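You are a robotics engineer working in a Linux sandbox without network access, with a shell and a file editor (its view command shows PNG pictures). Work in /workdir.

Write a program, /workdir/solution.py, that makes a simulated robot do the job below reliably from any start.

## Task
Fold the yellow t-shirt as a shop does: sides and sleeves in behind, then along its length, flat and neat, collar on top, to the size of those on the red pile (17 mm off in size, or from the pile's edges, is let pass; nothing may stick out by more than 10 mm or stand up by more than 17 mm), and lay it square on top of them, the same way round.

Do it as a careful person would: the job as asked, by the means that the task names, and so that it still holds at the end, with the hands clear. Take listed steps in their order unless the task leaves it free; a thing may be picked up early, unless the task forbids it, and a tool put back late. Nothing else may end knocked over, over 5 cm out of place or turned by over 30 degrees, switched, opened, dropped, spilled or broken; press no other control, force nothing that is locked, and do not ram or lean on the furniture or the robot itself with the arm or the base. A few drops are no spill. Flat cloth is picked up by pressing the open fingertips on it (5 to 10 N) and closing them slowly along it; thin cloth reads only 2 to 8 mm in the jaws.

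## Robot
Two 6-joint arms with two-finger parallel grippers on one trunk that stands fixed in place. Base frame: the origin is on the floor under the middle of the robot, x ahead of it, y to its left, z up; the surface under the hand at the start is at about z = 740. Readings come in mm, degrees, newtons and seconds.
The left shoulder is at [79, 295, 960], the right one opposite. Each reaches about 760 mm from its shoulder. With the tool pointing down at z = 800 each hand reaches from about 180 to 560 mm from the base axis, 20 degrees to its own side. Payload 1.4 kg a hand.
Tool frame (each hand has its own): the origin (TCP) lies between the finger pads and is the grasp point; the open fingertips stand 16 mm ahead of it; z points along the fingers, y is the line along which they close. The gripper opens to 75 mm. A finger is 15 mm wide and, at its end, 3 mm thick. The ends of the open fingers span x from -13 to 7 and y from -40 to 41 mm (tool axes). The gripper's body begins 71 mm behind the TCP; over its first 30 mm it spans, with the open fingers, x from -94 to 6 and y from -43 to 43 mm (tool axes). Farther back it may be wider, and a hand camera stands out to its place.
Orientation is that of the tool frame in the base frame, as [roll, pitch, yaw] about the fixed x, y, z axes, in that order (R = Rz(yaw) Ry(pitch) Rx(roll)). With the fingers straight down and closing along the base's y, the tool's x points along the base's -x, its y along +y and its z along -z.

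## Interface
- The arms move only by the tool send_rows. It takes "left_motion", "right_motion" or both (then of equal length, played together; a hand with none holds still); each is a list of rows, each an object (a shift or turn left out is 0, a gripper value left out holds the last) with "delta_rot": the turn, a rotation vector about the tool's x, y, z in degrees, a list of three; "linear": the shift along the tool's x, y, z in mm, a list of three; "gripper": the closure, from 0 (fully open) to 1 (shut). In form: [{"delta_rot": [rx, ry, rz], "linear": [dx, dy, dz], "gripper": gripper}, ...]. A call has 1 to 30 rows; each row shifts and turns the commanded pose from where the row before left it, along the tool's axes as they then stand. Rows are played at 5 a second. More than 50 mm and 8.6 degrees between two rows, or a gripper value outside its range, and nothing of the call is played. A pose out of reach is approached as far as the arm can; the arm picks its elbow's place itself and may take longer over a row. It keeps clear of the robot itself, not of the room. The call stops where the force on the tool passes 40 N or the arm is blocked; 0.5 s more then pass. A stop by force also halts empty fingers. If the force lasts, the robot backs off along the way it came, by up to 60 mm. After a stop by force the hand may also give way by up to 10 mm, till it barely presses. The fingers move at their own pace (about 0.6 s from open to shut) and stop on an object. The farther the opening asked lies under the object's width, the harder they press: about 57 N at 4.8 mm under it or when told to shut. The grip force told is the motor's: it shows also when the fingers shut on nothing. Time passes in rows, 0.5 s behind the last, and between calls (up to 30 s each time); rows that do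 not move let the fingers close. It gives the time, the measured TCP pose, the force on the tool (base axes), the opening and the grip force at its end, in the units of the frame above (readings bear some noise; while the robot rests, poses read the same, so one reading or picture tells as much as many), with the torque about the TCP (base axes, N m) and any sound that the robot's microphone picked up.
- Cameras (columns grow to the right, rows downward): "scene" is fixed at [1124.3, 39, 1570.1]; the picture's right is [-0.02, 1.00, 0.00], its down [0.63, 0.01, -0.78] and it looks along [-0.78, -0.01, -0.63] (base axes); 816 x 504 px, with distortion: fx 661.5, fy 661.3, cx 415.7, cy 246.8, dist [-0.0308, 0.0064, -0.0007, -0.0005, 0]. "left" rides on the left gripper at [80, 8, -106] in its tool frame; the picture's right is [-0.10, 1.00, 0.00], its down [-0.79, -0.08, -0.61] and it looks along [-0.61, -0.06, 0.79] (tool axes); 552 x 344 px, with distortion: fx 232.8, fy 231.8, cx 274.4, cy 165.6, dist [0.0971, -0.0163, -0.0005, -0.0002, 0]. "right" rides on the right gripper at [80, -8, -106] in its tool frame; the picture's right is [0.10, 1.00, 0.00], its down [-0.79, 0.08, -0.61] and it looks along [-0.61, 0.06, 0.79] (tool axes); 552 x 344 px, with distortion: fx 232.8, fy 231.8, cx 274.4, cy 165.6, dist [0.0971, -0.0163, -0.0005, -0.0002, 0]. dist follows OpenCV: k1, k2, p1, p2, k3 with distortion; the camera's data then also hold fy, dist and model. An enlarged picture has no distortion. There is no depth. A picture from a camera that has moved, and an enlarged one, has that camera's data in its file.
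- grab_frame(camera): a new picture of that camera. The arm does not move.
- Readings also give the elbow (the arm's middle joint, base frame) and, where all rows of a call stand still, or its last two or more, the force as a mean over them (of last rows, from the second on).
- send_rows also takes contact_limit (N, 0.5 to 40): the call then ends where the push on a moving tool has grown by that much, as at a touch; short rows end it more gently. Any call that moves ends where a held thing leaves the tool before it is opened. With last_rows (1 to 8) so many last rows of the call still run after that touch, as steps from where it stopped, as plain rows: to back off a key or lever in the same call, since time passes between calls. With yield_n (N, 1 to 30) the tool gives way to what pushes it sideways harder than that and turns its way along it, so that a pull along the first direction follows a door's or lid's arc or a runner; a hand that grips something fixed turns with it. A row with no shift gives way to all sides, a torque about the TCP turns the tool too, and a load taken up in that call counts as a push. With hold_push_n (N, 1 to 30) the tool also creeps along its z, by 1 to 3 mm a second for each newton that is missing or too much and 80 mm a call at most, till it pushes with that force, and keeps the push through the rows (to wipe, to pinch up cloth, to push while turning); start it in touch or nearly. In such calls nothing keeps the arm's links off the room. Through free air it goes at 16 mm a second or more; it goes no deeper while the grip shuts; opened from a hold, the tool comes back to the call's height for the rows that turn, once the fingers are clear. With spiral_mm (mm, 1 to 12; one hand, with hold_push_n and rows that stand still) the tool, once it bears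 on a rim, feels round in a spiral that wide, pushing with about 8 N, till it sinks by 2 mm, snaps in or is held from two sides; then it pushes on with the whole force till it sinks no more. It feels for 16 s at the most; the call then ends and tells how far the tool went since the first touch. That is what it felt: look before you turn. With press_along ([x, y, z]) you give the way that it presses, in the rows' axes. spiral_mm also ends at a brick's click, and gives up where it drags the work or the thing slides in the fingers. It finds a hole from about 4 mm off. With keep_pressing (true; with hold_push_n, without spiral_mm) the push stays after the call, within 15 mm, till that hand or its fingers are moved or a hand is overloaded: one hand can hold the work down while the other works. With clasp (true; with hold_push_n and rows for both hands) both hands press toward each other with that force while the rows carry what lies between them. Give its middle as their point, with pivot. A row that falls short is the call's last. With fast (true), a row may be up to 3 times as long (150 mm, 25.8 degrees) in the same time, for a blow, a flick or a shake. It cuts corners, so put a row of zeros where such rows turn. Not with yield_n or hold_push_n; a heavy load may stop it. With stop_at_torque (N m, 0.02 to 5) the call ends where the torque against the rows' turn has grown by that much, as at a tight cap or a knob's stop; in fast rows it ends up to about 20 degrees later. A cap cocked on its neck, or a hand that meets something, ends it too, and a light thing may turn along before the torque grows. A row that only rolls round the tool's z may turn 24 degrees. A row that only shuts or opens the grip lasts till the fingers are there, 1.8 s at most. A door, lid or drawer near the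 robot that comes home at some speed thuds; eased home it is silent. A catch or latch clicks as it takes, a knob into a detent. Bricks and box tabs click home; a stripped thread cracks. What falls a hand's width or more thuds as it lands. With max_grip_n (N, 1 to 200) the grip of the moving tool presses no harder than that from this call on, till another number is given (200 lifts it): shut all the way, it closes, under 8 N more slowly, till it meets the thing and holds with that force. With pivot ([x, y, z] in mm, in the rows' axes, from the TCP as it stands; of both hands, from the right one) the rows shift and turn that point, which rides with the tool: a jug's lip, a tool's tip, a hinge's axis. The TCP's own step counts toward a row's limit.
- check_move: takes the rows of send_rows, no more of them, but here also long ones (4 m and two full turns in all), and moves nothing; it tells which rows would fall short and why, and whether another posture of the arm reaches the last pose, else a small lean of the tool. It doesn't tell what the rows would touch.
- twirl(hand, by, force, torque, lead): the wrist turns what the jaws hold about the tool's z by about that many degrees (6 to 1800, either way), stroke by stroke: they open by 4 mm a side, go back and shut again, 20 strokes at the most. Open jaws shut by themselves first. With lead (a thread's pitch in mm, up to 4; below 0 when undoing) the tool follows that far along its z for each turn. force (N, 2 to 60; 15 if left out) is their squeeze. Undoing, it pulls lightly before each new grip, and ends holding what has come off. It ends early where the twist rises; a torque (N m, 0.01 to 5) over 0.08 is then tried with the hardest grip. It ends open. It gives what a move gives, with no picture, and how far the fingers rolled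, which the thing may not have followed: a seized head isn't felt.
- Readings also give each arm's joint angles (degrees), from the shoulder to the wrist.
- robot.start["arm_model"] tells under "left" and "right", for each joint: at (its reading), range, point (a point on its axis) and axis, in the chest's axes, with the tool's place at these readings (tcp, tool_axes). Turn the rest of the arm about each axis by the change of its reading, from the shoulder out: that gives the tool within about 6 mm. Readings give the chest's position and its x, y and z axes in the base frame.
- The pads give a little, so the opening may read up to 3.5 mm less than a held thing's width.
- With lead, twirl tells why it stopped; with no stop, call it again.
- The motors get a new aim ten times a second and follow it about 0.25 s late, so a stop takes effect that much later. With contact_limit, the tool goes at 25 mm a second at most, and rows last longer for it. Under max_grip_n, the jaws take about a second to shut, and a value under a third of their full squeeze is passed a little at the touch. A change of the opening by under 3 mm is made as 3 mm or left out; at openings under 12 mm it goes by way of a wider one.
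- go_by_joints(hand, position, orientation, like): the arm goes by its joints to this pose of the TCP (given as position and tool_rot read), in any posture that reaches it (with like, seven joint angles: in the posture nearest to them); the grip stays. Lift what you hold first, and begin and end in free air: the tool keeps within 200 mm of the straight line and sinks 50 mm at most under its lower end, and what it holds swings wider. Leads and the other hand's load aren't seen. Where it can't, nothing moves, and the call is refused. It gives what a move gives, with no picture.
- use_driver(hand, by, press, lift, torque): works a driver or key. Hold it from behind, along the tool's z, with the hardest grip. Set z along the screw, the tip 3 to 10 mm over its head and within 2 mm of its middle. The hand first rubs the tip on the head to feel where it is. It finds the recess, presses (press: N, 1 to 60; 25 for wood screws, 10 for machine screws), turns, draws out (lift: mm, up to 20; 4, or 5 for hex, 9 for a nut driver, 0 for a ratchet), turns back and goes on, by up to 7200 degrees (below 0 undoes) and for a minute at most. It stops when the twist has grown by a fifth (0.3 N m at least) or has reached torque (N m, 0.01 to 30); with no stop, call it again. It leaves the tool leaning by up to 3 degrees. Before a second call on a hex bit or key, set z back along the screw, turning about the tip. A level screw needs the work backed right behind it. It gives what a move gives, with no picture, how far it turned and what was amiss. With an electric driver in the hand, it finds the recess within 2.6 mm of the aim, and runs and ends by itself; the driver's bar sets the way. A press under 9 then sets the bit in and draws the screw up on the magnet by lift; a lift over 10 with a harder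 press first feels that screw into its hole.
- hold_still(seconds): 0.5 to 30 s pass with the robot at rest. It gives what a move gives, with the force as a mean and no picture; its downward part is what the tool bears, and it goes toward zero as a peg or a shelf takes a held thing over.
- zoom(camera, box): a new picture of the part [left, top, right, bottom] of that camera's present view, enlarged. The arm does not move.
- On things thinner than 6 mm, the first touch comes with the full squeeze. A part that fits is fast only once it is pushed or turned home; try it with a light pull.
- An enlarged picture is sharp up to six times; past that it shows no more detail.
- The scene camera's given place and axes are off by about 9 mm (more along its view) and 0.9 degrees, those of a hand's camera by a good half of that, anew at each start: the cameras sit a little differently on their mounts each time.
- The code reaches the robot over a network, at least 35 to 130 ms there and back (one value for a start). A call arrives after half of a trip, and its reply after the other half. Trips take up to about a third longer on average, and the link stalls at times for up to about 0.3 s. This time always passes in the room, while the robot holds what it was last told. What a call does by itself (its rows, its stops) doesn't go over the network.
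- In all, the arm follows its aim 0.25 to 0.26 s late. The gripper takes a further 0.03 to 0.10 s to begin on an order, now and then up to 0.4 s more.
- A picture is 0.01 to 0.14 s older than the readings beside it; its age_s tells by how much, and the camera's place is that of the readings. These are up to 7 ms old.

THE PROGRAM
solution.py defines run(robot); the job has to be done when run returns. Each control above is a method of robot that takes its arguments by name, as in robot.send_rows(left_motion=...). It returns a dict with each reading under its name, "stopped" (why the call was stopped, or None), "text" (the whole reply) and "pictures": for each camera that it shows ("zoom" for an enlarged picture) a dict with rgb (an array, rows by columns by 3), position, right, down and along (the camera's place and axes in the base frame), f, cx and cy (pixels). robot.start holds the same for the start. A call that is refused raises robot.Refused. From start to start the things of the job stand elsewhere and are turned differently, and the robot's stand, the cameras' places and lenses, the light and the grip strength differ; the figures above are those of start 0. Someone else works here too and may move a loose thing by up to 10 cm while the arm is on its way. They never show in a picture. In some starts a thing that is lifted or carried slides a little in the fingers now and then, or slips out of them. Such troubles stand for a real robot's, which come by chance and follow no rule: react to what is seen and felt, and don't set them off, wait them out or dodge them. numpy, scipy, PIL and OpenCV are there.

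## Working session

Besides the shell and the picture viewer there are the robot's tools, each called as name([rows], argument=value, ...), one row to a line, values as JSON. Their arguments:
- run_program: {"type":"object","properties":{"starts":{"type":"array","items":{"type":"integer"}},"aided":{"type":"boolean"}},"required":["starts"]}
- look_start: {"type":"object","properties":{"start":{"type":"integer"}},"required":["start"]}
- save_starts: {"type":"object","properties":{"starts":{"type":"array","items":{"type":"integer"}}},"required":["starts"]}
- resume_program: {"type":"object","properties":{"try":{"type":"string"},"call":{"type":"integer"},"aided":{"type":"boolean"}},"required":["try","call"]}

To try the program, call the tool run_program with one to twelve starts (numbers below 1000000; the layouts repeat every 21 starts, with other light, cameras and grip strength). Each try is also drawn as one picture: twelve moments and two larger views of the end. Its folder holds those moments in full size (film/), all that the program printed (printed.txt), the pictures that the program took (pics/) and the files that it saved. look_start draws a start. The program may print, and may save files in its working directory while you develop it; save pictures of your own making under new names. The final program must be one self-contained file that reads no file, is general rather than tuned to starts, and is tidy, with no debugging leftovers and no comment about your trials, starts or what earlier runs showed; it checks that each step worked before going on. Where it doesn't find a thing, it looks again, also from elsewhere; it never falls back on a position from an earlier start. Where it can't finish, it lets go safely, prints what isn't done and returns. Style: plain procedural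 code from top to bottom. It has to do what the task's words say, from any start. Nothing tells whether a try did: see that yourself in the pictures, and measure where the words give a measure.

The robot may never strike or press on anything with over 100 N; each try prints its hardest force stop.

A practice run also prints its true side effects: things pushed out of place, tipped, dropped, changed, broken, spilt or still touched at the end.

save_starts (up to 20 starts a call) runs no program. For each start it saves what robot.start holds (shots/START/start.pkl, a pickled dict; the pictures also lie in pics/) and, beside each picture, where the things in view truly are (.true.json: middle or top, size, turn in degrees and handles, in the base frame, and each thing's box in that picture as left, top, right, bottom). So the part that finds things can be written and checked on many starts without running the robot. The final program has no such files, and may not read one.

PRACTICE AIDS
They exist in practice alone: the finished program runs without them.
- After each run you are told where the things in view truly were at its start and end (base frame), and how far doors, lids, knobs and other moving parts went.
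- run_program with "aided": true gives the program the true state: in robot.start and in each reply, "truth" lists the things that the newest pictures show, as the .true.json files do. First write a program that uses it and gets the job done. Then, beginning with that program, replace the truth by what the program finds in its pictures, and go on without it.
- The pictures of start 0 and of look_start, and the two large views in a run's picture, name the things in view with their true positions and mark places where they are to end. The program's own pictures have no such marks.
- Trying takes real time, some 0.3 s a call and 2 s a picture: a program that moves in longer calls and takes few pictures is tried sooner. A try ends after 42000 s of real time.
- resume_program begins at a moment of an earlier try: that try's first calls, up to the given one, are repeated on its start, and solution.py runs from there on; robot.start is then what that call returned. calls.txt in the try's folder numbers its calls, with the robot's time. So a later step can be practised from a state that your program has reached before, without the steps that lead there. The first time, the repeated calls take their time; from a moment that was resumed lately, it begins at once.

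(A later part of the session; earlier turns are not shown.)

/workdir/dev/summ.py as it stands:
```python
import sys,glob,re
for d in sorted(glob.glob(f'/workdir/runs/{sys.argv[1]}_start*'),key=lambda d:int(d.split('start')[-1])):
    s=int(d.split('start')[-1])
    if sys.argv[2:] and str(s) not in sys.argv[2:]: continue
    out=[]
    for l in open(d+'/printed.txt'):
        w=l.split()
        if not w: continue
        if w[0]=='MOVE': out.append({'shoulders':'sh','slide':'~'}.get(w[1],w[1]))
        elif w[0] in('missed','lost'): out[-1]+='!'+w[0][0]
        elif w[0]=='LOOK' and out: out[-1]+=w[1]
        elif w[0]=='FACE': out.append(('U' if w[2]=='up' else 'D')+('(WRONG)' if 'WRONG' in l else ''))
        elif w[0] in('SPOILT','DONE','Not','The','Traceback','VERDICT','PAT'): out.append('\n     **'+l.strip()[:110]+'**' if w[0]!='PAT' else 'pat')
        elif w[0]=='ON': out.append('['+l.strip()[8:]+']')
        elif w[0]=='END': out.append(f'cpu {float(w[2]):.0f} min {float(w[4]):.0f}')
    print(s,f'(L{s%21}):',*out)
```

View /workdir/view/a.png

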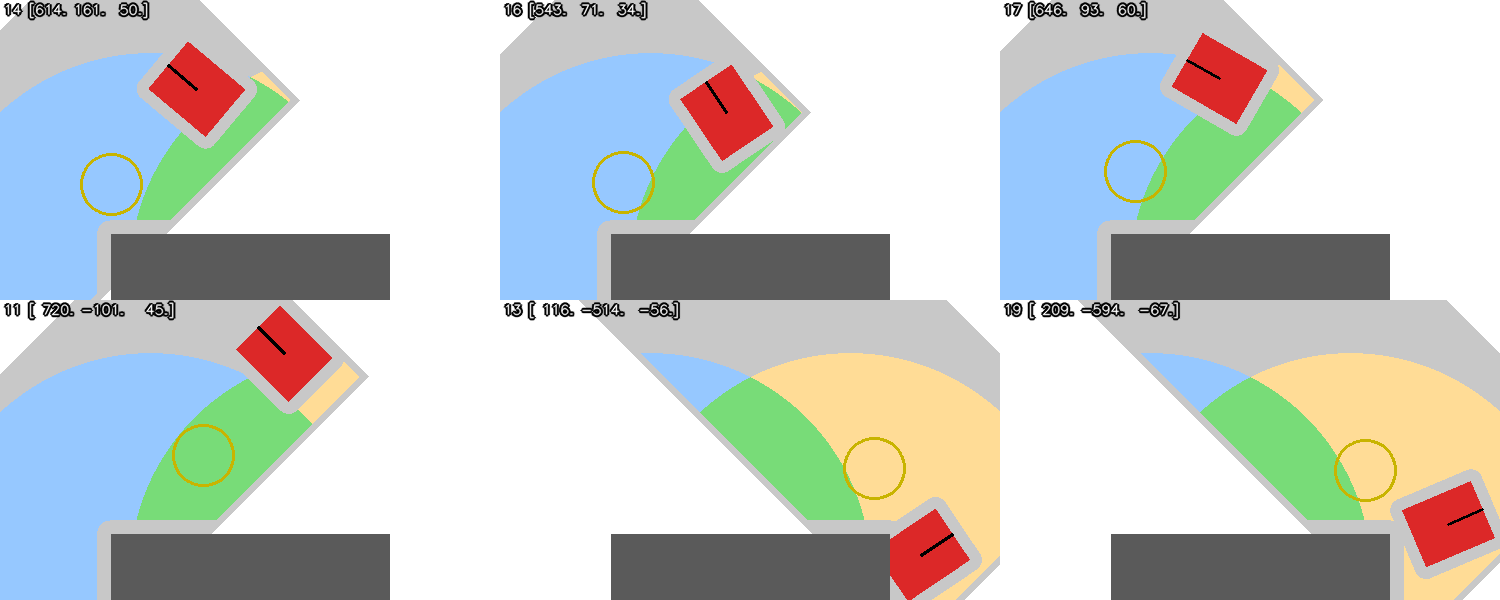

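```bash
cd /workdir/dev; python3 summ.py 030; cat t_face4.py; cat show3.py
```

```text
23 (L2): line#56 ends#68 cuffs#80 hem#92 D sh#107 D hem#122 D sh#137 D tug#152 D side#178 ~#189 side#209 ~#220 length!m#231 length#250 tow#262 [[-8.7 -5.9] turn -2.6 size [223.3 189.1] off 13.0] nudge#274 [[-3.2 -3. ] turn 0.7 size [224.8 192.5] off 4.5] pat pat pat#290 [[-3.5 -3.5] turn 0.5 size [224.5 193.2] off 4.6] U 
     **VERDICT size [0.6 9.1] corners [-4.1  2.1 -4.7 -0.  -2.8 -9.1 -2.2 -6.9] out 4.8 red 0** 
     **DONE** 
     **The shirt is folded and lies on the pile.** cpu 78 min 88
24 (L3): line#62 line#77 ends#89 hem#101 U sh#116 D(WRONG) line#130 ends#142 hem#154 D sh#169 D tug#184 hem#196 D side#217 ~#231 side#251 ~#262 length#282 ~#293 tow#311 [[-5.7 -9.9] turn 5.5 size [229.3 185.5] off 21.3] nudge!m#325 [[ -6.  -11.4] turn 4.9 size [227.5 181.4] off 21.4] nudge#340 [[-3.3 -6.9] turn 5.4 size [230.5 189.3] off 18.1] nudge#353 [[-1.1 -3.5] turn -0.1 size [233.7 189.8] off 3.7] pat pat#366 [[-3.  -4.3] turn -0.1 size [234.9 189.2] off 4.6] pat#376 [[-2.6 -4.7] turn -0.1 size [236.8 188.7] off 4.9] U(WRONG) 
     **VERDICT size [10.1  7.5] corners [ 2.6 -1.1 -7.4 -0.8 -7.7 -8.3  2.3 -8.6] out 9.3 red 0** 
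     **DONE** 
     **The shirt is folded and lies on the pile.** cpu 108 min 114
25 (L4): line#59 ends#71 D sh#86 D sh#104 D tug#119 D side#145 ~#156 side!l#169 
     **SPOILT a side is not folded in straight**#176 hem#188 D line#203 ends#215 U(WRONG) hem#230 U(WRONG) side!m#243 side#263 ~#274 side#300 ~#311 length!m#322 length#341 ~#352 tow!m#363 tow#375 [[ 2.7 -8. ] turn 0.1 size [210.3 182.7] off 8.2] pat pat pat#394 [[  2.7 -10.3] turn 2.2 size [212.8 187.8] off 14.5] nudge#407 [[ 1.5 -4.5] turn -3.9 size [212.7 186.4] off 12.0] nudge#420 [[ 3.8 -4.2] turn -2.9 size [217.3 187.5] off 9.9] pat pat pat#436 [[ 2.1 -4.6] turn -3.2 size [212.8 187.9] off 10.7] D 
     **VERDICT size [-10.7   2.5] corners [  1.9  -9.4  12.9   2.5   2.4   0.2  -8.6 -11.7] out 13.1 red 0** 
     **SPOILT cloth sticks out the collar is not on top**#449 line#461 ends#473 hem#485 U sh#500 hem#512 D sh#529 D side#555 ~#569 side#589 ~#603 length#622 ~#633 tow#646 [[  7.9 -22.3] turn -9.0 size [221.2 185.6] off 40.7] nudge#659 [[  0.4 -13.2] turn -1.3 size [213.6 191.2] off 15.6] nudge#672 [[-0.8 -5.3] turn 3.5 size [210.9 199.4] off 11.8] nudge#685 [[-2.2 -3.7] turn 1.3 size [212.5 198.2] off 6.0] pat pat pat#701 [[-2.7 -6.4] turn 1.6 size [216.  201.3] off 9.4] nudge#714 [[ 1.  -1.8] turn 1.4 size [213.7 207.7] off 4.5] pat pat pat#730 [[ 0.1 -2.4] turn 3.2 size [217.7 209.1] off 8.5] nudge#745 [[-3.4  4.1] turn -2.0 size [224.  210.3] off 8.2] U 
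     **VERDICT size [ 4.  23.6] corners [  2.2  11.9  -1.7  19.8  -9.1  -3.6  -5.2 -11.5] out 14.4 red 0** 
     **SPOILT it is not of the pile's size it is not square on the pile cloth sticks out**#758 line#770 ends#782 
     **Not done: dev time limit** cpu 205 min 216
27 (L6): line#56 line#68 ends#83 hem#95 D sh#110 D hem#128 D line#143 D sh#158 D sh#173 D tug#191 D sh#206 D side#229 ~#240 side#260 ~#271 length#292 tow#304 [[ -5.7 -21.3] turn -6.2 size [223.  188.4] off 33.8] nudge#316 [[-0.  -2.5] turn 1.9 size [224.3 185.5] off 6.2] pat pat pat#332 [[-0.4 -4.9] turn 2.1 size [226.3 188.4] off 9.1] U 
     **VERDICT size [5.6 3.6] corners [ -1.1   1.   -6.5  -7.3   0.3 -10.8   5.8  -2.6] out 5.6 red 0** 
     **DONE** 
     **The shirt is folded and lies on the pile.** cpu 109 min 111
28 (L7): line#59 ends#74 hem#86 U sh#101 hem#116 D side#139 ~#150 side#170 ~#181 length!m#192 length#211 ~#225 tow#237 [[-2.6 -3.5] turn 8.7 size [237.3 192.3] off 22.6] nudge#249 [[-1.4  3.9] turn 2.8 size [239.7 196.1] off 10.0] nudge#261 [[-0.2  2.5] turn 1.4 size [243.4 193.2] off 5.5] pat#271 [[0.5 2.6] turn 0.9 size [243.8 192.1] off 4.5] U 
     **VERDICT size [17.9  7.4] corners [ 8.1  8.1 -9.9  4.4 -7.  -2.9 11.   0.8] out 14.3 red 0** 
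     **SPOILT it is not of the pile's size cloth sticks out**#284 line#302 ends#317 hem#329 line#341 line#353 ends#371 U(WRONG) sh#386 hem#398 U sh#415 D hem#430 D sh#445 D side#467 ~#478 side#497 ~#508 length!m#519 length#538 ~#552 tow#567 [[ 3.5 -8.7] turn -7.4 size [223.  189.3] off 23.8] nudge#579 [[ 2.9 -2.6] turn -2.1 size [224.3 191.3] off 6.7] pat#589 [[ 2.5 -4. ] turn -2.3 size [225.5 192.9] off 8.6] U(WRONG) 
     **VERDICT size [1.9 8.3] corners [  7.2  -4.4   5.4   4.5  -2.3  -3.6  -0.5 -12.6] out 7.8 red 0** 
     **DONE** 
     **The shirt is folded and lies on the pile.** cpu 168 min 158
31 (L10): line#56 ends#68 cuffs#80 hem#95 D tug#109 D tug#124 D sh#139 hem#151 D side#173 ~#184 side#203 ~#214 length#233 tow#245 [[-3.5 -8.5] turn 1.7 size [218.4 210.3] off 11.8] nudge#257 [[ 3.9 -5.3] turn 1.8 size [218.1 209.9] off 8.8] nudge#269 [[-3.1 -0.1] turn 0.5 size [222.4 211.3] off 4.1] U 
     **VERDICT size [ 1.8 23.7] corners [ -3.2  12.7  -5.   10.7  -3.1 -12.9  -1.3 -11. ] out 11.5 red 0** 
     **SPOILT it is not of the pile's size cloth sticks out**#279 line#291 ends#303 hem#318 D(WRONG) sh#332 hem#344 U sh#359 hem#371 D side#396 ~#407 side!m#422 side!m#437 side!m#454 side!m#476 side!m#494 side!m#511 side!m#528 
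     **SPOILT a side is not folded in**#535 D sh#550 D sh#565 D hem#580 D sh#598 D side#621 ~#632 side#655 ~#666 length#685 tow#700 [[ -3.5 -15.4] turn -5.1 size [219.  197.8] off 25.6] nudge#712 [[ 1.  -2.8] turn 1.9 size [223.3 201.3] off 6.5] pat pat#725 [[-0.6 -1.3] turn 3.5 size [222.3 204.1] off 8.2] nudge#737 [[-1.7  2.6] turn 1.6 size [224. 206.] off 5.9] pat#747 [[-2.8  3.2] turn 1.5 size [226.3 207.4] off 6.2] U 
     **VERDICT size [ 4.2 20.2] corners [-3.5 16.2 -7.6 10.3 -2.1 -9.9  1.9 -3.9] out 3.8 red 0** 
     **SPOILT it is not of the pile's size it is not square on the pile**#757 line#769 ends#781 hem#793 hem#805 line#817 ends#832 line#844 ends#856 
     **Not done: dev time limit** cpu 224 min 217
35 (L14): line#56 ends#71 hem#83 D sh#97 
     **Not done: the shirt is not spread out: no hand can lift it** cpu 28 min 36
42 (L0): line#59 ends#71 hem#83 U sh#98 hem#110 D side#132 ~#143 side#166 ~#177 length#196 ~#207 tow#219 [[-2.5  4.3] turn 9.7 size [245.6 201.3] off 26.5] nudge#232 [[ 4.5 -9.1] turn 2.4 size [237.9 212. ] off 14.1] nudge!m#243 [[ 3.6 -8. ] turn 3.0 size [240.  209.5] off 14.5] nudge#255 [[ 1.4 -2.9] turn 1.7 size [239.7 208.1] off 6.5] pat pat pat#271 [[-0.9 -3.2] turn 2.5 size [242.8 207. ] off 8.6] nudge#284 [[-1.5  3.5] turn 0.9 size [241.8 210.9] off 5.4] pat pat pat#301 [[-6.1  2. ] turn 1.4 size [238.2 207.2] off 8.6] U 
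     **VERDICT size [19.9 15.7] corners [  1.4  12.6 -18.4   7.  -13.5  -8.6   6.3  -3. ] out 8.3 red 0** 
     **SPOILT it is not of the pile's size it is not square on the pile**#313 line#325 ends#337 line#349 ends#361 hem#373 line#385 ends#400 line#412 ends#427 hem#442 D sh#457 D hem#475 D side#501 ~#512 side#532 ~#543 length#563 ~#574 tow#587 [[-1.9 -1.3] turn 0.4 size [219. 205.] off 2.7] pat pat pat#603 [[-2.  -1.3] turn -0.0 size [219.4 204.4] off 2.1] pat pat#616 [[-1.2 -0.2] turn 1.2 size [219.2 206.4] off 3.4] U(WRONG) 
     **VERDICT size [-5.5  6.2] corners [-6.1  5.1 -0.6  0.6  3.7 -5.5 -1.9 -1. ] out 5.7 red 0** 
     **DONE** 
     **The shirt is folded and lies on the pile.** cpu 167 min 170
43 (L1): line!m#55 line#70 ends#85 cuffs#97 line#112 ends#124 cuffs#136 D side#159 ~#170 side#190 ~#201 length#220 ~#231 tow#243 [[-4.5 -5.9] turn 1.1 size [223.2 200.4] off 8.0] nudge#255 [[-5.2 -4. ] turn 0.3 size [222.4 196.6] off 5.7] pat pat#268 [[-6.1 -5.2] turn 0.8 size [226.6 198.6] off 7.4] nudge#280 [[-4.5 -2.9] turn 1.8 size [226.7 197. ] off 7.6] U 
     **VERDICT size [-2.  11.9] corners [ -8.6   6.5  -6.5  -0.5  -0.4 -12.2  -2.5  -5.3] out 5.1 red 0** 
     **DONE** 
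     **The shirt is folded and lies on the pile.** cpu 67 min 88
47 (L5): line#56 ends#68 U sh#83 hem#95 D side#120 ~#131 side#151 ~#162 length#182 ~#193 tow#205 [[-7.4 -7.1] turn 6.0 size [227.3 197. ] off 19.5] nudge!m#216 [[-8.2 -7.5] turn 5.2 size [223.8 197.8] off 18.0] nudge#228 [[ 0.8 -4.8] turn 5.6 size [228.4 195.2] off 16.4] nudge#240 [[-5.3  2.2] turn -0.2 size [230.1 195.2] off 5.7] pat pat pat#256 [[-7.8  0.6] turn -1.1 size [230.6 193.9] off 9.7] U 
     **VERDICT size [6.6 1.2] corners [ -2.7  -1.1  -9.2   3.3 -12.9   2.2  -6.4  -2.2] out 4.5 red 0** 
     **DONE** 
     **The shirt is folded and lies on the pile.** cpu 65 min 75
54 (L12): line#62 ends#74 U sh#89 hem!m#102 line#117 ends#132 D sh#150 D tug#164 D tug#178 D hem#193 D sh#208 D hem#222 D tug#239 hem#251 D side#272 ~#283 side#303 ~#314 length#333 ~#344 tow#357 
     **SPOILT the shirt is not folded to the pile's size**#367 line#379 ends#391 U(WRONG) sh#409 line#421 ends#436 cuffs#451 hem#463 U sh#478 hem#493 D tug#508 D hem#523 D side#548 ~#562 side#578 ~#589 length#608 tow#620 [[  6.2 -12.6] turn -0.6 size [219.9 197.4] off 13.8] nudge#632 [[ 1.9 -5.1] turn -1.1 size [219.3 204.2] off 7.2] nudge#644 [[ 0.  -4.1] turn 0.1 size [217.2 204.9] off 4.2] pat pat#657 [[ 3.8 -5.5] turn -0.5 size [213.3 209.7] off 6.4] pat pat#670 [[ 0.9 -5.4] turn -0.3 size [218.6 207.6] off 6.0] U 
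     **VERDICT size [-2.7 16.4] corners [  0.1   2.1   2.8   3.4   1.6 -13.   -1.  -14.2] out 4.3 red 0** 
     **SPOILT it is not of the pile's size**#680 line#692 ends#704 hem#716 line#728 line#740 ends#752 hem#764 line#776 
     **Not done: dev time limit** cpu 206 min 217
55 (L13): line#68 ends#83 line#95 line#110 ends#122 U sh#137 D side#159 ~#173 
     **SPOILT a side is not folded in straight**#180 line#195 ends#213 U sh#228 D hem#243 D tug#258 D tug#273 D side#295 ~#306 side#326 ~#337 ~#348 ~#359 length#397 ~#408 tow#426 
     **SPOILT the shirt is not folded to the pile's size**#439 line#451 ends#466 cuffs#478 U(WRONG) hem#493 U sh#511 D hem#526 D side#549 ~#560 
     **SPOILT the shirt no longer lies flat**#567 line#579 ends#591 U sh#609 hem#621 D side#643 ~#654 side#673 ~#684 ~#695 length#724 
     **SPOILT the shirt is not folded to the pile's size**#731 line#746 ends#761 cuffs#773 hem#785 U sh#800 hem#812 
     **Not done: dev time limit** cpu 251 min 218
from dbg import *
K=pickle.load(open('collars2.pkl','rb'))
K=[k for k in K if k['after'] not in('pats','nudge','tow') and k['face'] is not None]
def score(k,blur=0.8,rad=4,cap=0.15,q=None,norm=0,aside=15,half=30,lo=45):
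    light=np.log(cv2.GaussianBlur(k['picture'].astype('f4'),(0,0),blur)+4)
    seams=np.minimum(cv2.morphologyEx(light,cv2.MORPH_BLACKHAT,disk(rad)),cap); noise=np.median(seams[60:,50:130]); seams[:25+22]=0
    depth,bend,middle,y=np.meshgrid(np.arange(lo,90.0),np.arange(0.008,0.02,0.002),np.arange(-aside,aside+1,3),np.arange(-half,half+1,2))
    A=[ndimage.map_coordinates(seams,[25+depth-inner-t*bend*y**2,90+middle+y],order=1) for inner,t in((0,1),(13,1.25))]
    A=[a.mean(-1) if q is None else np.percentile(a,q,axis=-1) for a in A]
    return np.minimum(*A).max()/(noise+0.004)**norm
F=np.array([k['face'] for k in K]); print(len(K),F.sum())
for kw in [{},dict(q=50),dict(q=35),dict(q=25),dict(q=35,norm=.5),dict(q=35,norm=1),dict(cap=.06),dict(cap=.05,blur=1.2),dict(q=35,blur=1.3),dict(q=25,blur=1.3),dict(q=25,blur=1.3,half=24),dict(q=35,rad=3),dict(q=35,rad=6)]:
    s=np.array([score(k,**kw) for k in K]); m=np.median(s[~F])
    print(kw,'m %.4f'%m,'down top',np.sort(s[~F])[-7:]/m,'up low',np.sort(s[F])[:8]/m,flush=True)
"""show3.py run [starts] : the folding phases, one row for each attempt"""
from dbg import *
import glob,os
from show import draw
from multiprocessing import Pool
opt=dict(a.split('=') for a in sys.argv[2:] if '=' in a); S=[a for a in sys.argv[2:] if '=' not in a]; N=int(opt.get('cols',7)); size=int(opt.get('size',640)); res=float(opt.get('res',2.4))
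runs=[f'{sys.argv[1]}_start{s}' for s in S] or sorted((os.path.basename(p) for p in glob.glob(f'/workdir/runs/{sys.argv[1]}_*')),key=lambda r:int(r.split('start')[1]))
def one(r):
    L=looks(r); rows=[]; i=1; F=lambda i:i<len(L) and L[i][0].split()[0] in('side','slide','length') and L[i][3]['height']<40
    while i<len(L):
        if F(i):
            j=i
            while F(j): j+=1
            keep=[n for n in range(i-1,j) if n<i or L[n][3]['marks'] and 'missed' not in L[n][0]][:N]
            row=[(draw(*L[n],size,res),f"{r.split('start')[1]} #{L[n][3]['n']} {L[n][0]} "+''.join(f"h{t['top_z']-740:.0f}" for t in L[n][3]['truth'] or [] if 'yellow' in t['name'])) for n in keep]
            rows+=row+[(row[0][0]*0,'')]*(N-len(row)); i=j
        else: i+=1
    return rows
with Pool(2) as p: R=sum(p.map(one,runs),[])
sheet([a for a,_ in R],'/workdir/view/a.png',N,labels=[b for _,b in R])
```

```bash
cd /workdir/runs; cat > /tmp/packsl.py <<'E'
import glob,re,numpy as np
num=lambda s:[float(x) for x in re.findall(r'-?\d+\.?\d*',s)]
for d in sorted(glob.glob('/workdir/runs/0[23]*_start*')):
    try: L=open(d+'/printed.txt').read().split('\n')
    except: continue
    last=None;mv=None
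    for l in L:
        if l.startswith('FOLDED'):
            v=num(l.split('out')[0]); o=l.split('out')[1][:16]
            if mv and last and len(v)>=5 and last[3]<300:
                g=num(mv.split('cost')[1].split(']')[0])
                print(d[-11:],'want turn %.0f got %.0f'%((g[3]-last[2]+180)%360-180,(v[2]-last[2]+180)%360-180),'way %.0f err %.0f'%(np.hypot(g[1]-last[0],g[2]-last[1]),np.hypot(g[1]-v[0],g[2]-v[1])),last[3:5],v[3:5],o)
            last=v;mv=None
        elif l.startswith('MOVE'): mv=l if l.startswith('MOVE slide') else None; last=last if mv else None
E
python3 /tmp/packsl.py; grep -h -A1 VERDICT 030_start*/printed.txt | grep -v '^--'
```

```text
/022_start2 want turn -9 got -10 way 99 err 10 [209.5, 185.3] [207.8, 182.4]  3.6 in -11.4 ('
/023_start2 want turn -8 got -2 way 20 err 13 [218.0, 219.5] [219.4, 210.9]  8.5 in -22.2 ('
029_start21 want turn 42 got 38 way 65 err 2 [218.2, 185.7] [220.1, 189.2]  25.3 in -32.1 (
029_start22 want turn -34 got -31 way 151 err 12 [221.1, 190.8] [218.3, 188.8]  3.3 in -17.2 ('
029_start32 want turn 42 got 39 way 52 err 5 [227.3, 187.6] [229.0, 187.0]  3.7 in -22.7 ('
029_start32 want turn 50 got 42 way 39 err 8 [214.5, 183.9] [229.6, 189.7]  5.7 in -34.5 ('
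029_start40 want turn -82 got -79 way 431 err 16 [207.3, 188.2] [228.7, 190.4]  6.0 in -44.0 ('
029_start41 want turn 12 got 10 way 287 err 16 [213.1, 181.2] [211.8, 184.1]  5.1 in -19.5 ('
030_start24 want turn -47 got -44 way 335 err 8 [233.3, 186.2] [231.9, 182.5]  21.1 in -16.9 (
030_start25 want turn 19 got 21 way 91 err 9 [217.0, 182.0] [211.1, 181.1]  6.8 in -17.6 ('
030_start25 want turn 26 got 24 way 108 err 11 [229.1, 176.6] [227.2, 178.6]  2.4 in -14.9 ('
030_start28 want turn 9 got 7 way 163 err 7 [228.8, 184.8] [229.3, 181.8]  5.8 in -22.8 ('
030_start28 want turn 16 got 14 way 162 err 3 [229.9, 183.8] [230.2, 181.5]  1.7 in -18.6 ('
030_start42 want turn 38 got 35 way 80 err 5 [242.7, 192.7] [245.9, 190.1]  7.0 in -27.7 ('
030_start42 want turn 24 got 21 way 53 err 10 [206.3, 190.9] [206.6, 190.6]  3.9 in -17.3 ('
030_start43 want turn -17 got -16 way 260 err 2 [230.4, 193.2] [230.4, 195.9]  3.7 in -18.3 ('
030_start47 want turn -10 got -9 way 221 err 12 [226.5, 184.5] [228.5, 187.5]  5.0 in -21.4 ('
030_start54 want turn 23 got 23 way 177 err 4 [231.6, 218.2] [230.5, 215.8]  9.8 in -33.5 ('
030_start55 want turn 34 got 33 way 283 err 7 [279.8, 186.1] [280.3, 190.7]  7.0 in -25.8 ('
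VERDICT size [0.6 9.1] corners [-4.1  2.1 -4.7 -0.  -2.8 -9.1 -2.2 -6.9] out 4.8 red 0
   true corners [-107.9  -91.8   78.9  -82.3   89.6   99.2 -109.2   89.2] neck [97.3 -7.6] top 38.0
VERDICT size [10.1  7.5] corners [ 2.6 -1.1 -7.4 -0.8 -7.7 -8.3  2.3 -8.6] out 9.3 red 0
DONE
VERDICT size [-10.7   2.5] corners [  1.9  -9.4  12.9   2.5   2.4   0.2  -8.6 -11.7] out 13.1 red 0
   true corners [-106.9  -81.6   59.5 -100.4   91.6   90.5  -88.6   99.4] neck [72.2 58.3] top 44.0
VERDICT size [ 4.  23.6] corners [  2.2  11.9  -1.7  19.8  -9.1  -3.6  -5.2 -11.5] out 14.4 red 0
   true corners [-113.   -77.    83.   -97.    75.4  108.   -99.3  102. ] neck [91.4 23.6] top 34.0
VERDICT size [5.6 3.6] corners [ -1.1   1.   -6.5  -7.3   0.3 -10.8   5.8  -2.6] out 5.6 red 0
   true corners [-108.6 -103.5   85.8  -82.6   93.8   89.2 -108.9   80.8] neck [98.8 -7.2] top 33.0
VERDICT size [17.9  7.4] corners [ 8.1  8.1 -9.9  4.4 -7.  -2.9 11.   0.8] out 14.3 red 0
SPOILT it is not of the pile's size cloth sticks out
VERDICT size [1.9 8.3] corners [  7.2  -4.4   5.4   4.5  -2.3  -3.6  -0.5 -12.6] out 7.8 red 0
DONE
VERDICT size [ 1.8 23.7] corners [ -3.2  12.7  -5.   10.7  -3.1 -12.9  -1.3 -11. ] out 11.5 red 0
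   true corners [-110.8  -97.1   81.6  -98.7   93.1   79.9 -100.7   92.1] neck [102.4  -2.8] top 43.0
VERDICT size [ 4.2 20.2] corners [-3.5 16.2 -7.6 10.3 -2.1 -9.9  1.9 -3.9] out 3.8 red 0
   true corners [-115.2  -86.1   69.4 -100.4   74.4  111.5 -107.7  100.3] neck [99.1 22.1] top 34.0
VERDICT size [19.9 15.7] corners [  1.4  12.6 -18.4   7.  -13.5  -8.6   6.3  -3. ] out 8.3 red 0
   true corners [-128.2  -69.    79.   -66.5   95.5  108.2 -105.3  116.5] neck [108.9  36.3] top 33.0
VERDICT size [-5.5  6.2] corners [-6.1  5.1 -0.6  0.6  3.7 -5.5 -1.9 -1. ] out 5.7 red 0
DONE
VERDICT size [-2.  11.9] corners [ -8.6   6.5  -6.5  -0.5  -0.4 -12.2  -2.5  -5.3] out 5.1 red 0
   true corners [  77.1  -88.7   90.6   84.1 -113.2   95.3 -120.3  -86.9] neck [91.1 -3.5] top 39.0
VERDICT size [6.6 1.2] corners [ -2.7  -1.1  -9.2   3.3 -12.9   2.2  -6.4  -2.2] out 4.5 red 0
   true corners [-126.2  -82.3   69.4  -84.3  101.    88.8 -109.1   95.4] neck [90.1 -1.7] top 34.0
VERDICT size [-2.7 16.4] corners [  0.1   2.1   2.8   3.4   1.6 -13.   -1.  -14.2] out 4.3 red 0
SPOILT it is not of the pile's size
```

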